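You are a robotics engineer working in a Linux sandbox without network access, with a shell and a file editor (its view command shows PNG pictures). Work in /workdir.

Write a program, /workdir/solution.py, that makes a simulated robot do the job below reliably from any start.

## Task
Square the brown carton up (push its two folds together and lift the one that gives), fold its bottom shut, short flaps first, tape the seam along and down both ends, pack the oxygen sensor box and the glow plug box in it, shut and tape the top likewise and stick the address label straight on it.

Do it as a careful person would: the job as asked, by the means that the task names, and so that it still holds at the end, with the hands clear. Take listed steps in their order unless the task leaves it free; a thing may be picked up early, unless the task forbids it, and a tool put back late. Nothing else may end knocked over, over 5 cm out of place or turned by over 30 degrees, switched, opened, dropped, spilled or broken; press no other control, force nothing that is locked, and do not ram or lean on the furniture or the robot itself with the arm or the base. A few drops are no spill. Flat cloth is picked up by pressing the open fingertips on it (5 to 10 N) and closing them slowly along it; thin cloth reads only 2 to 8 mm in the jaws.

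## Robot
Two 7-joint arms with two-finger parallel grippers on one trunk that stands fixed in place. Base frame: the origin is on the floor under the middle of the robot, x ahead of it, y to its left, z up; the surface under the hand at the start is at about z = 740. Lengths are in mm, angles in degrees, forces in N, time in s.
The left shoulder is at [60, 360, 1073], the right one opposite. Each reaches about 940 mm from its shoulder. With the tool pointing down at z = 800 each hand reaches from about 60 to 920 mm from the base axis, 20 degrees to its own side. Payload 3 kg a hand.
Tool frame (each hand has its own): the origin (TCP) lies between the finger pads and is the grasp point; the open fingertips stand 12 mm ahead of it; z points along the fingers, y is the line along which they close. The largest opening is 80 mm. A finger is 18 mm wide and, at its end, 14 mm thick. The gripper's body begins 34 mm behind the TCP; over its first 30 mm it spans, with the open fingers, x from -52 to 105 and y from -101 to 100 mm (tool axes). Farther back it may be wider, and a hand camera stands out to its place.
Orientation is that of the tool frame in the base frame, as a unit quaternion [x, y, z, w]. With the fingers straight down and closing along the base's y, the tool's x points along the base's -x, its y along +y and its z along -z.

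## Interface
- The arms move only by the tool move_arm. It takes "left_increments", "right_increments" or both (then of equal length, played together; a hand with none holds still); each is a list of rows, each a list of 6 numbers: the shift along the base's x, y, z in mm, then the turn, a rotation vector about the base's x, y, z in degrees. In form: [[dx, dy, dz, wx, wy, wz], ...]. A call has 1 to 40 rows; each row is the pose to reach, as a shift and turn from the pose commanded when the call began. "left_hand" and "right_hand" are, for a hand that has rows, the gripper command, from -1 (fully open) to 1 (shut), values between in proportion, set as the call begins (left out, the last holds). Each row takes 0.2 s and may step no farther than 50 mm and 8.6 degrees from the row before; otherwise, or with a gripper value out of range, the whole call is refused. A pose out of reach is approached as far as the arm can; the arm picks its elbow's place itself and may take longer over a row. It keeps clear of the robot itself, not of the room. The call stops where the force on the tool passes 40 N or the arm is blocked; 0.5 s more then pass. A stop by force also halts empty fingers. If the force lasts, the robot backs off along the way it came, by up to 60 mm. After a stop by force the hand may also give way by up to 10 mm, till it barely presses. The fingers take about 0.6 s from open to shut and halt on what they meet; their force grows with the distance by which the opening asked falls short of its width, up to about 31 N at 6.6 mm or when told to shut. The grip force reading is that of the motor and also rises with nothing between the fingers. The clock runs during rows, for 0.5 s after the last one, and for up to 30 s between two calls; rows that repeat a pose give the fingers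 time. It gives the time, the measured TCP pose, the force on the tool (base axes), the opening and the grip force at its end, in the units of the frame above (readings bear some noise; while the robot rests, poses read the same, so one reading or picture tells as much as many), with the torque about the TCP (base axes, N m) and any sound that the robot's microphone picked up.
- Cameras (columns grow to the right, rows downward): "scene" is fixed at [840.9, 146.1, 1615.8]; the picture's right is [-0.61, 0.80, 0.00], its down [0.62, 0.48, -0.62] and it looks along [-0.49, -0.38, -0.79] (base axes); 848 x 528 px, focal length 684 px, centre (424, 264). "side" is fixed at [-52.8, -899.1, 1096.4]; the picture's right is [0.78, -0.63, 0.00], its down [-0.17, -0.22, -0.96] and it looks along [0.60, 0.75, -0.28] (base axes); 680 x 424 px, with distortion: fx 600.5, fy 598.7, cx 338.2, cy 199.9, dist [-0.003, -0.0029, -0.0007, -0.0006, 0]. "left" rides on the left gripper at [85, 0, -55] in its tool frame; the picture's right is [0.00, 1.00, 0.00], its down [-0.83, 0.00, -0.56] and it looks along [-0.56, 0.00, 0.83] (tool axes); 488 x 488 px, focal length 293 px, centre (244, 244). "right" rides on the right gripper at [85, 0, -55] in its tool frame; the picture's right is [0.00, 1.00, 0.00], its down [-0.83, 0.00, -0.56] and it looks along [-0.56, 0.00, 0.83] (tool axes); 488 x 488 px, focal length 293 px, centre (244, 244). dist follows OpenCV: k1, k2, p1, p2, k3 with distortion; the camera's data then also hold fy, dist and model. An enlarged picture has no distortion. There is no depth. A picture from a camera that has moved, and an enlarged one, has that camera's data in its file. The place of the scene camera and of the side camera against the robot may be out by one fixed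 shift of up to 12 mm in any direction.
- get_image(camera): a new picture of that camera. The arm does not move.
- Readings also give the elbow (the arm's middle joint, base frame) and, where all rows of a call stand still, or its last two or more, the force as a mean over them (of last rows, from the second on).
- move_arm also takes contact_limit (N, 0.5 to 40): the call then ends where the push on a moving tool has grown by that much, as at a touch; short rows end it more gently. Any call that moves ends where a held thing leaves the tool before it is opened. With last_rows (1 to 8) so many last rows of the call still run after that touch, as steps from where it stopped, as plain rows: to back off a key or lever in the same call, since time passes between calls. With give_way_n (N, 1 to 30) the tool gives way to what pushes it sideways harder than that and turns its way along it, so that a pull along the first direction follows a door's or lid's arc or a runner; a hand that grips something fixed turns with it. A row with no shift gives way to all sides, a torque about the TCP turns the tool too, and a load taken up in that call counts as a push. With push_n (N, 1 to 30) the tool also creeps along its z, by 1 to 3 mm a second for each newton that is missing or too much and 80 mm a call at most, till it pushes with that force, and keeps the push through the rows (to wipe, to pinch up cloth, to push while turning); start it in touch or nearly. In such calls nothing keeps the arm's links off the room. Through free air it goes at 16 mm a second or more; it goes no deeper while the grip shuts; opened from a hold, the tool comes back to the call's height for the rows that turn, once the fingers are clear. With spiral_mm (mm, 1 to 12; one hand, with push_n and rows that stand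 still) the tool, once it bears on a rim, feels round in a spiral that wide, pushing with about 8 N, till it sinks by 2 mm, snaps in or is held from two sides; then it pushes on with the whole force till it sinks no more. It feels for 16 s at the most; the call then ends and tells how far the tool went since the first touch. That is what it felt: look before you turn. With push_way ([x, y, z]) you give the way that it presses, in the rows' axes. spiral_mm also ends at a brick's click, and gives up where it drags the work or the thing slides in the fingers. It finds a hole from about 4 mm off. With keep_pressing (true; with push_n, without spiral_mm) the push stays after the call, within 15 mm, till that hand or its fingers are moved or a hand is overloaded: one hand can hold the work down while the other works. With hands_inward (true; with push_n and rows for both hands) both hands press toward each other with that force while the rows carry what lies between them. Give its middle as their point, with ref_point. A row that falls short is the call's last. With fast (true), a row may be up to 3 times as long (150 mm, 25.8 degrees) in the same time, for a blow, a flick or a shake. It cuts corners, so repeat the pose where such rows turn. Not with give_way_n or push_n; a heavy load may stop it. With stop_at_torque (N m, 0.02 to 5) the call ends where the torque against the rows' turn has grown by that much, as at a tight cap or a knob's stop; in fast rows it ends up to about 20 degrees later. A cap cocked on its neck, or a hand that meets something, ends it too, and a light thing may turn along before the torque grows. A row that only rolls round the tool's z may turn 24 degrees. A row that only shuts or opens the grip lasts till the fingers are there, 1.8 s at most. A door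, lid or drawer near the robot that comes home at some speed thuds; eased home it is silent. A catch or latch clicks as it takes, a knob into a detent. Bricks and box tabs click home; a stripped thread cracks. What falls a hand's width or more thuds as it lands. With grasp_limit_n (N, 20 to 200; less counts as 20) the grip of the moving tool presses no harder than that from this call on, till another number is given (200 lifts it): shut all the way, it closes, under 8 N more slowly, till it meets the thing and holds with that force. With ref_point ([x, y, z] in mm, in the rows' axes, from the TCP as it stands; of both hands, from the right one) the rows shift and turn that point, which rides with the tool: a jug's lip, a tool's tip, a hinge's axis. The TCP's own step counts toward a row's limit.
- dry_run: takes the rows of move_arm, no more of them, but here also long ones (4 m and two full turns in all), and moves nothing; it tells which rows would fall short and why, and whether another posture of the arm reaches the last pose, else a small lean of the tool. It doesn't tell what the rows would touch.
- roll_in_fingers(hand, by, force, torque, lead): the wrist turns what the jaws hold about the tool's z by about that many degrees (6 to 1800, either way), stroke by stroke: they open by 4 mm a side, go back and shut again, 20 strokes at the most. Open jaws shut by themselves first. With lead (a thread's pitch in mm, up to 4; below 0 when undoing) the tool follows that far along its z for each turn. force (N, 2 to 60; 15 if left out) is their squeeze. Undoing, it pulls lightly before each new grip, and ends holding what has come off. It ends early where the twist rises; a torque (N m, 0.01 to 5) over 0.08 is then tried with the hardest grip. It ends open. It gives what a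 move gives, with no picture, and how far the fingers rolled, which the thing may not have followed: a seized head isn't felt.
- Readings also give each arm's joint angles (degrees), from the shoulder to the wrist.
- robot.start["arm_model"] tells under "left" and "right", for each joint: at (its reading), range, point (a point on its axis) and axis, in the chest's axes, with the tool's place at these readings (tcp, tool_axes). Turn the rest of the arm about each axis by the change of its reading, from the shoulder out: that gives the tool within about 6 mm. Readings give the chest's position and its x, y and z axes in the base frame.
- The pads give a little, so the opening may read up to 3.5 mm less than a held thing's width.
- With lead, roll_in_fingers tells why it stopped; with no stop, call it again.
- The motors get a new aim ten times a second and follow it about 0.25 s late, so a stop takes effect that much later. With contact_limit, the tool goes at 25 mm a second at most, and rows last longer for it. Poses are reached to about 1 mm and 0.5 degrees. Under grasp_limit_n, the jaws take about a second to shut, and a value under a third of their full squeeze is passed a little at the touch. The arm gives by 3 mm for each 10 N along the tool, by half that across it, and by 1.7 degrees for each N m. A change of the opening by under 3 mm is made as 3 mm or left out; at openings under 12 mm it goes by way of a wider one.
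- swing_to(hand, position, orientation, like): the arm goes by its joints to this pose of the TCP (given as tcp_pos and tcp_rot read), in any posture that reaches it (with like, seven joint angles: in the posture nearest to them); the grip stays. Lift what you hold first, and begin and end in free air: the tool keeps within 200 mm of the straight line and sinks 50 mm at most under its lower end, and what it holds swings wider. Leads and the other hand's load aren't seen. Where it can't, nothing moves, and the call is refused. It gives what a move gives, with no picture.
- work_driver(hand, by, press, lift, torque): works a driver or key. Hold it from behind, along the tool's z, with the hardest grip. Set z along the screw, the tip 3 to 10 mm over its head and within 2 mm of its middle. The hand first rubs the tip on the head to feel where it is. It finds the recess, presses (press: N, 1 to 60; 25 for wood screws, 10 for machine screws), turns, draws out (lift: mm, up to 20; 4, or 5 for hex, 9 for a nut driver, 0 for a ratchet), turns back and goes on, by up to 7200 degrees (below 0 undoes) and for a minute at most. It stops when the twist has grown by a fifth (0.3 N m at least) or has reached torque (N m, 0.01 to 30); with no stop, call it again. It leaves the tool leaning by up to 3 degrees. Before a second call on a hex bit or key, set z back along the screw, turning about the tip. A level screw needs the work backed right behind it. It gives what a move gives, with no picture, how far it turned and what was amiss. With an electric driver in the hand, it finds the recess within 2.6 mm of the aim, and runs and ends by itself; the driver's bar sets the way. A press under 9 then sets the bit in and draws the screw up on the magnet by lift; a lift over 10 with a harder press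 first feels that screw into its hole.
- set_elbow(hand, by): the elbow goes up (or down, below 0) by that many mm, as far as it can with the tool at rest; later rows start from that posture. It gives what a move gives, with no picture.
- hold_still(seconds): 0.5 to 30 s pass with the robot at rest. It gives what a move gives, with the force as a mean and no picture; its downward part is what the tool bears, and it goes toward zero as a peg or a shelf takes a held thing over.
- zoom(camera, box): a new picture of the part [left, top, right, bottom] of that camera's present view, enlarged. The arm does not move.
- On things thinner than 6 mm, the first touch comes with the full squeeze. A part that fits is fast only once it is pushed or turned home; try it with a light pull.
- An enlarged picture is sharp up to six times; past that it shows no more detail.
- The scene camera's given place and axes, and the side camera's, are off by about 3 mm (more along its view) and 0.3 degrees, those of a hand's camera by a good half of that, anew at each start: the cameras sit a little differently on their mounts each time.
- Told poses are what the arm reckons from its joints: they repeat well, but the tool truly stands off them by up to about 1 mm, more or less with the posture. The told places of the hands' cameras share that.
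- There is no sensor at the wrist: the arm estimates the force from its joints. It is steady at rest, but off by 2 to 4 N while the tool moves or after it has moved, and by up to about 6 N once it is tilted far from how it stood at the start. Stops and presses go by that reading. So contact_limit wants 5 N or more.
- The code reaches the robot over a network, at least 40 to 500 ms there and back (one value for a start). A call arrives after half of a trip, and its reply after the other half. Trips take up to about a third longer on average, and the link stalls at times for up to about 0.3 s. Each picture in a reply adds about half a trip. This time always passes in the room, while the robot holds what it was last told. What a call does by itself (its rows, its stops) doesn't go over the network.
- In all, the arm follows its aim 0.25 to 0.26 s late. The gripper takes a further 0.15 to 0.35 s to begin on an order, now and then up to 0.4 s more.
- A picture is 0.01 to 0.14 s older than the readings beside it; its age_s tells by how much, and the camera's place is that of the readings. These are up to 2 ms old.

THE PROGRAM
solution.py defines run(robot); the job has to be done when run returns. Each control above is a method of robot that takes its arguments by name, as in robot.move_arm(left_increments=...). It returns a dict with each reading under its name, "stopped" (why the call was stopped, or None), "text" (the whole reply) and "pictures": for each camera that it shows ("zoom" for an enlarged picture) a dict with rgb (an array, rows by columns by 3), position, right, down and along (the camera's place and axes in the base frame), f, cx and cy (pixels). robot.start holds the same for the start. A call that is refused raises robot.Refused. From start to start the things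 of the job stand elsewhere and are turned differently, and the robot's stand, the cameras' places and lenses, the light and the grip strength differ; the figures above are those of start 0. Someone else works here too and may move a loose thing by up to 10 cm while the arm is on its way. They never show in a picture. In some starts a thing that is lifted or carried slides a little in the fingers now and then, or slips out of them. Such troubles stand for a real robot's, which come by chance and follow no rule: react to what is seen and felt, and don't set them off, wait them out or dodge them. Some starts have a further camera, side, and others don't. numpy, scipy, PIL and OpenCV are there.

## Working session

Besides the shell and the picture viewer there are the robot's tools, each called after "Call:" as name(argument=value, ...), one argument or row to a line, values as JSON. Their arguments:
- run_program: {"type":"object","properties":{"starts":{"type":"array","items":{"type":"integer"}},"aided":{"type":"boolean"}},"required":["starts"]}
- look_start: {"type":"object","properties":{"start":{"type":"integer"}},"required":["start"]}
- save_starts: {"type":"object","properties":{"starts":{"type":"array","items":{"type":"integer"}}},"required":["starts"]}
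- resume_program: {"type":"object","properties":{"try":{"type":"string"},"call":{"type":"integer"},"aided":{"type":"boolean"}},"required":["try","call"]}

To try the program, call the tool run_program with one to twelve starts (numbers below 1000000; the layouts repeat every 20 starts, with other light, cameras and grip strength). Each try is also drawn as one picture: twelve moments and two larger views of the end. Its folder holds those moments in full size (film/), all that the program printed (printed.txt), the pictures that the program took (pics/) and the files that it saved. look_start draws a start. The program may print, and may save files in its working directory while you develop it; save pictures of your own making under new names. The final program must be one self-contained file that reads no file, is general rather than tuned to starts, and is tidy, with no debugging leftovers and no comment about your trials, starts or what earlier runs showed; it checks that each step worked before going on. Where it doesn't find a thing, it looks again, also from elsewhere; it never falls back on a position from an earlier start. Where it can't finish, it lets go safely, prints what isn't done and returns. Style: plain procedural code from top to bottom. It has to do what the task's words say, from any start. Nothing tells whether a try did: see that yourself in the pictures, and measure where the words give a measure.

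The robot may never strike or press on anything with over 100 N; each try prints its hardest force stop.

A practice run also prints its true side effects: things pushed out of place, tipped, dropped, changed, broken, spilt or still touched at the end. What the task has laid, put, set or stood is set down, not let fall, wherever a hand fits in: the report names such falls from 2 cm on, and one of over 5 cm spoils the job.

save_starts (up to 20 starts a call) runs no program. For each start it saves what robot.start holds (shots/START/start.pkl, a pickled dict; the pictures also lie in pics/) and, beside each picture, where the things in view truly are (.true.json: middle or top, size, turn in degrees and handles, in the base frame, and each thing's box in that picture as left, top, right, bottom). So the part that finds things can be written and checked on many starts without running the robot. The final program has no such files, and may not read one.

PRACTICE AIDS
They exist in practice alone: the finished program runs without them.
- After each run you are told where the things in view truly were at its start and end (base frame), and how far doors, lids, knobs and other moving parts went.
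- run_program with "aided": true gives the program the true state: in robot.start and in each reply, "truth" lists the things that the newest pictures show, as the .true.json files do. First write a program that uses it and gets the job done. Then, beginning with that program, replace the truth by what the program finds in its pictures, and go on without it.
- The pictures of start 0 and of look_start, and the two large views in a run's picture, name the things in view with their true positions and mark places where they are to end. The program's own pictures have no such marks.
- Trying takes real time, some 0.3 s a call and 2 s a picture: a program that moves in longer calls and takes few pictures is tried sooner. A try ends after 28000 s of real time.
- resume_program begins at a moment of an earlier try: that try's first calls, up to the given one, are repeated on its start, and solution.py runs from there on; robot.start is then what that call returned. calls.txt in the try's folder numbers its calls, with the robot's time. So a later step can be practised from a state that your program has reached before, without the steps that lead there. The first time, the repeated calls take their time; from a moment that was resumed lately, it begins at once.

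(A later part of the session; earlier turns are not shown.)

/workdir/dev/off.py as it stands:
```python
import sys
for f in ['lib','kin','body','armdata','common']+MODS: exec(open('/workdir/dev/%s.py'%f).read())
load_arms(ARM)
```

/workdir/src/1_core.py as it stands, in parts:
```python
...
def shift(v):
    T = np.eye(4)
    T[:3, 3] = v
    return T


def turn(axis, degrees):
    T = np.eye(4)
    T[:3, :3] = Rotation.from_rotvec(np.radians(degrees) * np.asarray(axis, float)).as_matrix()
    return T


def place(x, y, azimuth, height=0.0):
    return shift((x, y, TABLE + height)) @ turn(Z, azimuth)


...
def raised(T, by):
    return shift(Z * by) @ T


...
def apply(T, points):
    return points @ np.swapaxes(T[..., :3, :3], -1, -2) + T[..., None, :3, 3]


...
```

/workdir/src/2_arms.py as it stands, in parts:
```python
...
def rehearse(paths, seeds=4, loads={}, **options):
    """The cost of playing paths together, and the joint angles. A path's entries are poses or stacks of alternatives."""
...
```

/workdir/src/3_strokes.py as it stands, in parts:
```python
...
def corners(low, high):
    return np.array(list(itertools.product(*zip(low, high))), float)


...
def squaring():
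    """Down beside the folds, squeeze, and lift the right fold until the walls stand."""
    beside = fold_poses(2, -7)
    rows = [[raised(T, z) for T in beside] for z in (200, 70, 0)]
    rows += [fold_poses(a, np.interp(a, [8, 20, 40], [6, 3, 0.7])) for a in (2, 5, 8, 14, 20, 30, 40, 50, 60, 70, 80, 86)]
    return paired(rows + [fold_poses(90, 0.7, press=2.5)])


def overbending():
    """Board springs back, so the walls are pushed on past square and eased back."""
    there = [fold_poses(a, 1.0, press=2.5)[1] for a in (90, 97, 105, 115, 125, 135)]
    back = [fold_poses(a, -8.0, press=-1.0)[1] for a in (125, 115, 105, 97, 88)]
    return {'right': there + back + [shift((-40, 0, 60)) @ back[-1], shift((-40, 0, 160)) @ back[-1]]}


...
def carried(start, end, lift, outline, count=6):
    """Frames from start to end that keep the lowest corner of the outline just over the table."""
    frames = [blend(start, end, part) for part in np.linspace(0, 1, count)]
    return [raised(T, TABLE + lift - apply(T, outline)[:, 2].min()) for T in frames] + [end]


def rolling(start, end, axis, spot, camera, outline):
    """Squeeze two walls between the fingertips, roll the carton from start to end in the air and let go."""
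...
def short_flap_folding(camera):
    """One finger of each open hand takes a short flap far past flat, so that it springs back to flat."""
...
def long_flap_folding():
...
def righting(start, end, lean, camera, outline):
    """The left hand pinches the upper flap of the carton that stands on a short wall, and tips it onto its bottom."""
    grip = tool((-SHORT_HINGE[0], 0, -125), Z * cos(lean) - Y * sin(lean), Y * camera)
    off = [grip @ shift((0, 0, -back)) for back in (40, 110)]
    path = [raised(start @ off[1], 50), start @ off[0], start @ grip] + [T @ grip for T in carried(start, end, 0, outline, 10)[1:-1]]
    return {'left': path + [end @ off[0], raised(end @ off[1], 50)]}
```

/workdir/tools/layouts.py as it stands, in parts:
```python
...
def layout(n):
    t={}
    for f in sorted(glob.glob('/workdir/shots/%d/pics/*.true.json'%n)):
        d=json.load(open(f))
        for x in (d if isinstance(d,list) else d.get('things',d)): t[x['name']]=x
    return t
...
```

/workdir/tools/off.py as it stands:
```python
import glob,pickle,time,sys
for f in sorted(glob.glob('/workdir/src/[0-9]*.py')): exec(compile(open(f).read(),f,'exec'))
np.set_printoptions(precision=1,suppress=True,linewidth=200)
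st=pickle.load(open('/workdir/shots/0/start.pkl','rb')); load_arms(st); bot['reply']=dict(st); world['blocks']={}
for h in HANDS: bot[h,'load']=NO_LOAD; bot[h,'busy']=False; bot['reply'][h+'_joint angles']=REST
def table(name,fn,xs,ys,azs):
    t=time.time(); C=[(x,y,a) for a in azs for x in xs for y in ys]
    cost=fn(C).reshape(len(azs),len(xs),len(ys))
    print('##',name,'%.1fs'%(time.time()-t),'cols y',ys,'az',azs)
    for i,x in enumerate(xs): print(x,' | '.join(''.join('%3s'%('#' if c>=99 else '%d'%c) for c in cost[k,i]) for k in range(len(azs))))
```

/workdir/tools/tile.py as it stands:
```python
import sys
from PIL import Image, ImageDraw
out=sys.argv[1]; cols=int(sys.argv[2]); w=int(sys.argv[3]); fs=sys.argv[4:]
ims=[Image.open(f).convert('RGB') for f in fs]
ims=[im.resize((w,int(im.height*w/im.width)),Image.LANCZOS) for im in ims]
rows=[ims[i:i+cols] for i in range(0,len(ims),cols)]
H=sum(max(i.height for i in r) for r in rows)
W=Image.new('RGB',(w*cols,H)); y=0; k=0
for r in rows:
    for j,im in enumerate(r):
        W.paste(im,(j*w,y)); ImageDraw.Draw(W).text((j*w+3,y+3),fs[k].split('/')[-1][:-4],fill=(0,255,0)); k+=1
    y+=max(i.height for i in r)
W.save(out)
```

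```bash
cd /workdir; cat > out/o8.py <<'EOF'
exec(open('/workdir/tools/off.py').read())
xs=[340,400,460,520,580,640]; ys=[-100,-180,-260,-340]
tube=corners(-HALF*[1,1,0]-Z*RIM,HALF*[1,1,0]+Z*RIM); cup=corners(-HALF*[1,1,0]-Z*RIM,HALF)
def T(name,stroke,h,azs,**kw): table(name,lambda C:rehearse(at([place(*c,h) for c in C],stroke),**kw)[0],xs,ys,azs)
T('square',squaring(),0,[60,75,90,105,120]); T('over',overbending(),0,[60,75,90,105,120])
for roll in (30,45):
  T('flip %d'%roll,rolling(shift((0,0,88.5))@turn(X,-90),shift((0,0,137)),X,np.array([0,-55,10]),-Y*cos(roll)+Z*sin(roll),tube),0,[45,60,75,90,105,120])
T('short',short_flap_folding(1),137,[0,20,40,60,80,100,120])
T('long',long_flap_folding(),137,[-10,5,20,35,50,65])
T('roll2',rolling(shift((0,0,137)),shift((0,0,123.5))@turn(Y,90),Y,np.array([-60,0,0]),-X*sin(45)+Z*cos(45),cup),0,[-40,-25,-10,5,20,35,50])
for lean,cam in ((0,1),(30,1),(30,-1)):
  T('right %d %d'%(lean,cam),righting(shift((0,0,123.5))@turn(Y,90),shift((50,0,52.3))@turn(Y,180),lean,cam,cup),0,[-55,-40,-25,-10,5,20,35])
EOF
python3 out/o8.py
```

```text
## square 0.7s cols y [-100, -180, -260, -340] az [60, 75, 90, 105, 120]
340   #  #  #  # |   #  #  #  # |   #  #  #  9 |   3  2  4  4 |   5  0  1  1
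400   #  #  #  # |   #  #  8  2 |   1  1  0  0 |   0  0  0  0 |   0  0  0  0
460  25  #  8  1 |   0  0  0  0 |   0  0  0  0 |   0  0  0  0 |   0  0  0  0
520   0  0  0  0 |   0  0  0  0 |   0  0  0  0 |   0  0  0  0 |   0  0  0  0
580   0  0  0  # |   0  0  0  0 |   0  0  0  0 |   0  0  0  0 |   0  0  0  0
640   0  0  #  # |   0  0  0  # |   0  0  0  0 |   0  0  0  0 |   0  0  0  0
## over 0.2s cols y [-100, -180, -260, -340] az [60, 75, 90, 105, 120]
340   0  9  #  # |   0  7  #  # |   0  3  8  9 |   0  0  4  8 |   0  0  3  7
400   0  0  2  2 |   0  0  0  0 |   0  0  0  0 |   0  0  0  0 |   0  0  0  0
460   0  0  0  0 |   0  0  0  0 |   0  0  0  0 |   0  0  0  0 |   0  0  0  0
520   0  0  0  0 |   0  0  0  0 |   0  0  0  0 |   0  0  0  0 |   0  0  0  0
580   0  0  0  0 |   0  0  0  0 |   0  0  0  0 |   0  0  0  0 |   0  0  0  0
640   0  0  0  0 |   0  0  0  0 |   0  0  0  0 |   0  0  0  0 |   0  0  0  0
## flip 30 0.6s cols y [-100, -180, -260, -340] az [45, 60, 75, 90, 105, 120]
340   #  #  #  # |   #  #  #  # |   #  #  #  # |   #  #  #  # |   #  #  #  # |   #  #  #  #
400   #  #  #  # |   #  #  #  # |   #  #  #  # |   #  #  #  # |   #  #  #  # |   #  #  #  #
460   #  #  #  # |   #  #  #  # |   #  #  #  # |   #  #  #  # |   #  #  #  # |   #  #  #  #
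520   #  #  #  # |   #  #  #  # |   #  #  #  # |   #  #  #  # |   #  #  #  # |   #  #  #  #
580   #  #  #  # |   #  #  #  # |   #  #  #  # |   #  #  #  # |   #  #  #  # |   #  #  #  #
640   #  #  #  # |   #  #  #  # |   #  #  #  # |   #  #  #  # |   #  #  #  # |   #  #  #  #
## flip 45 0.7s cols y [-100, -180, -260, -340] az [45, 60, 75, 90, 105, 120]
340   #  #  #  # |   #  #  #  # |   #  #  #  # |   #  #  #  # |   #  #  #  # |   #  #  #  #
400   #  #  #  # |   #  #  #  # |   #  #  #  # |   #  #  #  # |   #  #  #  # |   #  #  #  #
460   #  #  #  # |   #  #  #  # |   #  #  #  # |   #  #  #  # |   #  #  #  # |   #  #  #  #
520   #  #  #  # |   #  #  #  # |   #  #  #  # |   #  #  #  # |   #  #  #  # |   #  #  #  #
580   #  #  #  # |   #  #  #  # |   #  #  #  # |   #  #  #  # |   #  #  #  # |   #  #  #  #
640   #  #  #  # |   #  #  #  # |   #  #  #  # |   #  #  #  # |   #  #  #  # |   #  #  #  #
## short 1.1s cols y [-100, -180, -260, -340] az [0, 20, 40, 60, 80, 100, 120]
340   #  #  #  # |   #  #  #  # |   #  #  #  # |   #  #  #  # |   6 76 43  5 |   0  1  1  0 |   0  0  0  4
400   8  #  #  # |  61  #  #  # |  70  #  #  # |   3  8  8  4 |   0  0  0  0 |   0  0  0  0 |   0  0  0  3
460   #  #  #  # |   2  #  #  # |   1  4  #  # |   0  0  0  # |   0  0  0  0 |   0  0  0  0 |   0  0  0  2
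520   #  #  #  # |   #  #  #  # |   0  #  #  # |   0  0 92  # |   0  0  0  # |   0  0  0  0 |   0  0  0  1
580   #  #  #  # |   #  #  #  # |   #  #  #  # |   0  #  #  # |   0  0  #  # |   0  0  0  # |   0  0  0 22
640   #  #  #  # |   #  #  #  # |   #  #  #  # |   #  #  #  # |   0 83  #  # |   0  0  #  # |   0  0  0  #
## long 0.6s cols y [-100, -180, -260, -340] az [-10, 5, 20, 35, 50, 65]
340   #  #  #  # |   6  #  #  8 |   1  4  4  1 |   0  0  0  0 |   0  0  0  0 |   0  0  0 17
400   2  6  7  3 |   0  0  0  0 |   0  0  0  0 |   0  0  0  0 |   0  0  0  0 |   0  0  0 18
460   0  0  0  0 |   0  0  0  0 |   0  0  0  0 |   0  0  0  0 |   0  0  0  0 |   0  0  1 25
520   0  0  0 67 |   0  0  0  0 |   0  0  0  0 |   0  0  0  0 |   0  0  0  0 |   0  0  6 36
580   0  0  0  # |   0  0  0  # |   0  0  0  0 |   0  0  0  0 |   0  0  0  0 |   0  0  8 40
640   0  0  #  # |   0  0 64  # |   0  0  0  # |   0  0  0  # |   0  0  0  # |   0  0 10  #
## roll2 0.8s cols y [-100, -180, -260, -340] az [-40, -25, -10, 5, 20, 35, 50]
340   #  #  #  # |   #  #  #  # |   #  #  #  # |   #  #  #  # |   #  #  #  # |   #  #  #  # |   #  #  #  #
400   #  #  #  # |   #  #  #  # |   #  #  #  # |   #  #  #  # |   #  #  #  # |   #  #  #  # |   #  #  #  #
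460   #  #  #  # |   #  #  #  # |   #  #  #  # |   #  #  #  # |   #  #  #  # |   #  #  #  # |   #  #  #  #
520   #  #  #  # |   #  #  #  # |   #  #  #  # |   #  #  #  # |   #  #  #  # |   #  #  #  # |   #  #  #  #
580   #  #  #  # |   #  #  #  # |   #  #  #  # |   #  #  #  # |   #  #  #  # |   #  #  #  # |   #  #  #  #
640   #  #  #  # |   #  #  #  # |   #  #  #  # |   #  #  #  # |   #  #  #  # |   #  #  #  # |   #  #  #  #
## right 0 1 0.3s cols y [-100, -180, -260, -340] az [-55, -40, -25, -10, 5, 20, 35]
340   #  #  #  # |   #  #  #  # |   #  #  #  # |   #  #  #  # |   #  #  #  # |   #  #  #  # |   #  #  #  #
400   #  #  #  # |   #  #  #  # |   #  #  #  # |   #  #  #  # |   #  #  #  # |   #  #  #  # |   #  #  #  #
460   #  #  #  # |   #  #  #  # |   #  #  #  # |   #  #  #  # |   #  #  #  # |   #  #  #  # |   #  #  #  #
520   #  #  #  # |   #  #  #  # |   #  #  #  # |   #  #  #  # |   #  #  #  # |   #  #  #  # |   #  #  #  #
580   #  #  #  # |   #  #  #  # |   #  #  #  # |   #  #  #  # |   #  #  #  # |   #  #  #  # |   #  #  #  #
640   #  #  #  # |   #  #  #  # |   #  #  #  # |   #  #  #  # |   #  #  #  # |   #  #  #  # |   #  #  #  #
## right 30 1 0.3s cols y [-100, -180, -260, -340] az [-55, -40, -25, -10, 5, 20, 35]
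340   #  #  #  # |   #  #  #  # |   #  #  #  # |   #  #  #  # |   #  #  #  # |   #  #  #  # |   #  #  #  #
400   #  #  #  # |   #  #  #  # |   #  #  #  # |   #  #  #  # |   #  #  #  # |   #  #  #  # |   #  #  #  #
460   #  #  #  # |   #  #  #  # |   #  #  #  # |   #  #  #  # |   #  #  #  # |   #  #  #  # |   #  #  #  #
520   #  #  #  # |   #  #  #  # |   #  #  #  # |   #  #  #  # |   #  #  #  # |   #  #  #  # |   #  #  #  #
580   #  #  #  # |   #  #  #  # |   #  #  #  # |   #  #  #  # |   #  #  #  # |   #  #  #  # |   #  #  #  #
640   #  #  #  # |   #  #  #  # |   #  #  #  # |   #  #  #  # |   #  #  #  # |   #  #  #  # |   #  #  #  #
## right 30 -1 0.3s cols y [-100, -180, -260, -340] az [-55, -40, -25, -10, 5, 20, 35]
340   #  #  #  # |   #  #  #  # |   #  #  #  # |   #  #  #  # |   #  #  #  # |   #  #  #  # |   #  #  #  #
400   #  #  #  # |   #  #  #  # |   #  #  #  # |   #  #  #  # |   #  #  #  # |   #  #  #  # |   #  #  #  #
460   #  #  #  # |   #  #  #  # |   #  #  #  # |   #  #  #  # |   #  #  #  # |   #  #  #  # |   #  #  #  #
520   #  #  #  # |   #  #  #  # |   #  #  #  # |   #  #  #  # |   #  #  #  # |   #  #  #  # |   #  #  #  #
580   #  #  #  # |   #  #  #  # |   #  #  #  # |   #  #  #  # |   #  #  #  # |   #  #  #  # |   #  #  #  #
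640   #  #  #  # |   #  #  #  # |   #  #  #  # |   #  #  #  # |   #  #  #  # |   #  #  #  # |   #  #  #  #
```

```bash
cd /workdir; python3 - <<'EOF'
p='/workdir/src/3_strokes.py'; s=open(p).read()
s=s.replace("    return [raised(T, TABLE + lift - apply(T, outline)[:, 2].min()) for T in frames] + [end]","    floor = apply(start, outline)[:, 2].min()\n    return [raised(T, floor + lift - apply(T, outline)[:, 2].min()) for T in frames] + [end]")
open(p,'w').write(s)
EOF
grep -v "^T('square\|^T('short\|^T('long" out/o8.py > out/o9.py; python3 out/o9.py
```

```text
## flip 30 0.8s cols y [-100, -180, -260, -340] az [45, 60, 75, 90, 105, 120]
340   #  #  #  # |   #  # 59  3 |   #  8  0  0 |   2  0  0  0 |   #  2  7  # |   #  #  #  #
400   #  #  #  # |   #  #  9 10 |  36  0  0  0 |   0  0  0  0 |   3  0  0  3 |   #  #  #  #
460   #  #  #  # |   #  # 50  # |   0  0  0  1 |   0  0  0  0 |   0  0  0  0 |   2  #  #  #
520   #  #  #  # |  29  #  #  # |   1  2  4  9 |   0  0  0  0 |   0  0  0  0 |   2  5  #  #
580   #  #  #  # |   #  #  #  # |   6  9 86  # |   0  0  0  1 |   3  3  5  # |   #  #  #  #
640   #  #  #  # |   #  #  #  # |   #  #  #  # |   4  5  8 44 |   #  #  #  # |   #  #  #  #
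## flip 45 0.6s cols y [-100, -180, -260, -340] az [45, 60, 75, 90, 105, 120]
340   #  #  # 15 |   #  # 70  0 |   #  8  0  0 |   2  0  0  0 |   #  2  7  # |   #  #  #  #
400   #  #  #  # |   #  #  5  0 |  42  0  0  0 |   0  0  0  0 |   3  0  0  3 |   #  #  #  #
460   #  #  #  # |   #  #  0  0 |   0  0  0  0 |   0  0  0  0 |   0  0  0  0 |   2  #  #  #
520   #  #  #  # |   4  1  2  # |   0  0  0  0 |   0  0  0  0 |   0  0  0  0 |   0  4  #  #
580   #  #  #  # |   3  #  #  # |   0  0  0  0 |   0  0  0  0 |   0  0  0  0 |   0  2  #  #
640   #  #  #  # |   #  #  #  # |   0  0  5  # |   0  0  0  0 |   0  0  4  # |   #  #  #  #
## roll2 0.7s cols y [-100, -180, -260, -340] az [-40, -25, -10, 5, 20, 35, 50]
340   #  #  #  # |   #  #  #  3 |   #  #  2  0 |  14  0  0  1 |   #  #  #  # |   #  # 10 40 |   2  0 24 75
400   #  #  #  # |   #  #  #  0 |   #  5  0  0 |   1  0  0  0 |   5  #  #  # |   #  #  #  # |   0  0  1 39
460   #  #  #  # |   #  #  4  0 |   2  0  0  0 |   0  0  0  0 |   0  1  9  # |   #  #  #  # |  62  3  0  6
520   #  #  #  # |   5  3  0  0 |   0  0  0  0 |   0  0  0  0 |   0  0  1  5 |   #  #  #  # |   # 98  4  #
580   8  #  #  # |   0  0  1  6 |   0  0  0  0 |   0  0  0  0 |   0  0  0  0 |   8  #  #  # |   #  #  #  #
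640   #  #  #  # |   1  4 85  # |   0  0  0  0 |   0  0  0  0 |   0  0  0  6 |   #  #  #  # |   #  #  #  #
## right 0 1 0.2s cols y [-100, -180, -260, -340] az [-55, -40, -25, -10, 5, 20, 35]
340   #  #  #  # |   #  4  #  # |   1  0  #  # |   0  0  #  # |   0 26  #  # |  35  #  #  # |   #  #  #  #
400   #  #  #  # |   #  #  #  # |   3  #  #  # |   0  0  #  # |   0 38  #  # |  64  #  #  # |   #  #  #  #
460   #  #  #  # |   #  #  #  # |   3  #  #  # |   0  #  #  # |   0 50  #  # |  67  #  #  # |   #  #  #  #
520   #  #  #  # |   #  #  #  # |   #  #  #  # |   #  #  #  # |   0  #  #  # |   #  #  #  # |   #  #  #  #
580   #  #  #  # |   #  #  #  # |   #  #  #  # |   #  #  #  # |   #  #  #  # |   #  #  #  # |  36  #  #  #
640   #  #  #  # |   #  #  #  # |   #  #  #  # |   #  #  #  # |   #  #  #  # |   #  #  #  # |   #  #  #  #
## right 30 1 0.2s cols y [-100, -180, -260, -340] az [-55, -40, -25, -10, 5, 20, 35]
340   #  #  #  # |   #  #  #  # |   #  # 17  # |   #  5  0 27 |  10  0 18  # |   1  8 96  # |  13 88  #  #
400  90  #  #  # |   #  #  #  # |   #  #  #  # |   #  6  0  # |   3  0 13  # |   0 15  #  # |  21  #  #  #
460   #  #  #  # |   #  #  #  # |   #  #  #  # |   #  8  5  # |   3  0  4  # |   0 10 95  # |  19  #  #  #
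520   #  #  #  # |   #  #  #  # |   #  #  #  # |   # 19  #  # |   4  0  2  # |   0  2 77  # |  24  #  #  #
580   #  #  #  # |   #  #  #  # |   #  #  #  # |   #  #  #  # |   4  4  #  # |   0  0 57  # |  13 75 67  #
640   #  #  #  # |   #  #  #  # |   #  #  #  # |   #  #  #  # |   #  #  #  # |   0  #  #  # |   0 10  5  #
## right 30 -1 0.2s cols y [-100, -180, -260, -340] az [-55, -40, -25, -10, 5, 20, 35]
340   # 27  #  # |   #  #  #  # |   #  #  #  # |   #  #  # 84 |   #  # 77  # |   #  #  #  # |  76  #  #  #
400  30  #  #  # |   #  #  #  # |   #  #  #  # |   #  #  #  # |   #  #  #  # |   #  #  #  # |   #  #  #  #
460   #  #  #  # |   #  #  #  # |   #  #  #  # |   #  #  #  # |   #  #  #  # |   # 24  #  # |   #  #  #  #
520   #  #  #  # |   #  #  #  # |   #  #  #  # |   #  #  #  # |   #  # 24  # |   # 10 77  # |  28  #  #  #
580   #  #  #  # |   #  #  #  # |   #  #  #  # |   #  #  #  # |   #  #  #  # |  23 10 66  # |  14 75 67  #
640   #  #  #  # |   #  #  #  # |   #  #  #  # |   #  #  #  # |   #  #  #  # |   2  #  #  # |   0 10  5  #
```

```bash
cd /workdir
python3 tools/tile.py out/t.png 6 300 $(for i in 0 1 4 5 6 8 10 14 15 17 18 19; do ls shots/$i/pics/*left.png shots/$i/pics/*right.png; done); cat shots/4/pics/000_right.json | head -c 600; python3 - <<'EOF'
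import sys; sys.path.insert(0,'/workdir/tools')
from layouts import layout
t=layout(4)
for k in ('leaflet','red tape gun'): print(t[k])
EOF
```

```text
{"position": [493.2, -385.2, 1046.2], "right": [-0.0014, 1.0, 0.0012], "down": [0.8273, 0.0004, 0.5619], "along": [0.5619, 0.0018, -0.8273], "f": 292.7, "cx": 244.0, "cy": 244.0, "age_s": 0.035}{'name': 'leaflet', 'centre': [769.0, -250.0, 873.0], 'size': [420.0, 193.0, 265.0], 'yaw': -90.0, 'tilt': 0, 'foot_top_z': [740.0, 1005.0], 'box': [195, 57, 338, 222]}
{'name': 'red tape gun', 'centre': [384.0, -586.0, 769.0], 'size': [307.0, 125.0, 58.0], 'yaw': 10.0, 'tilt': 0, 'foot_top_z': [740.0, 798.0], 'handles': [[295.0, -619.0, 769.0]], 'box': [398, 124, 505, 160]}
```

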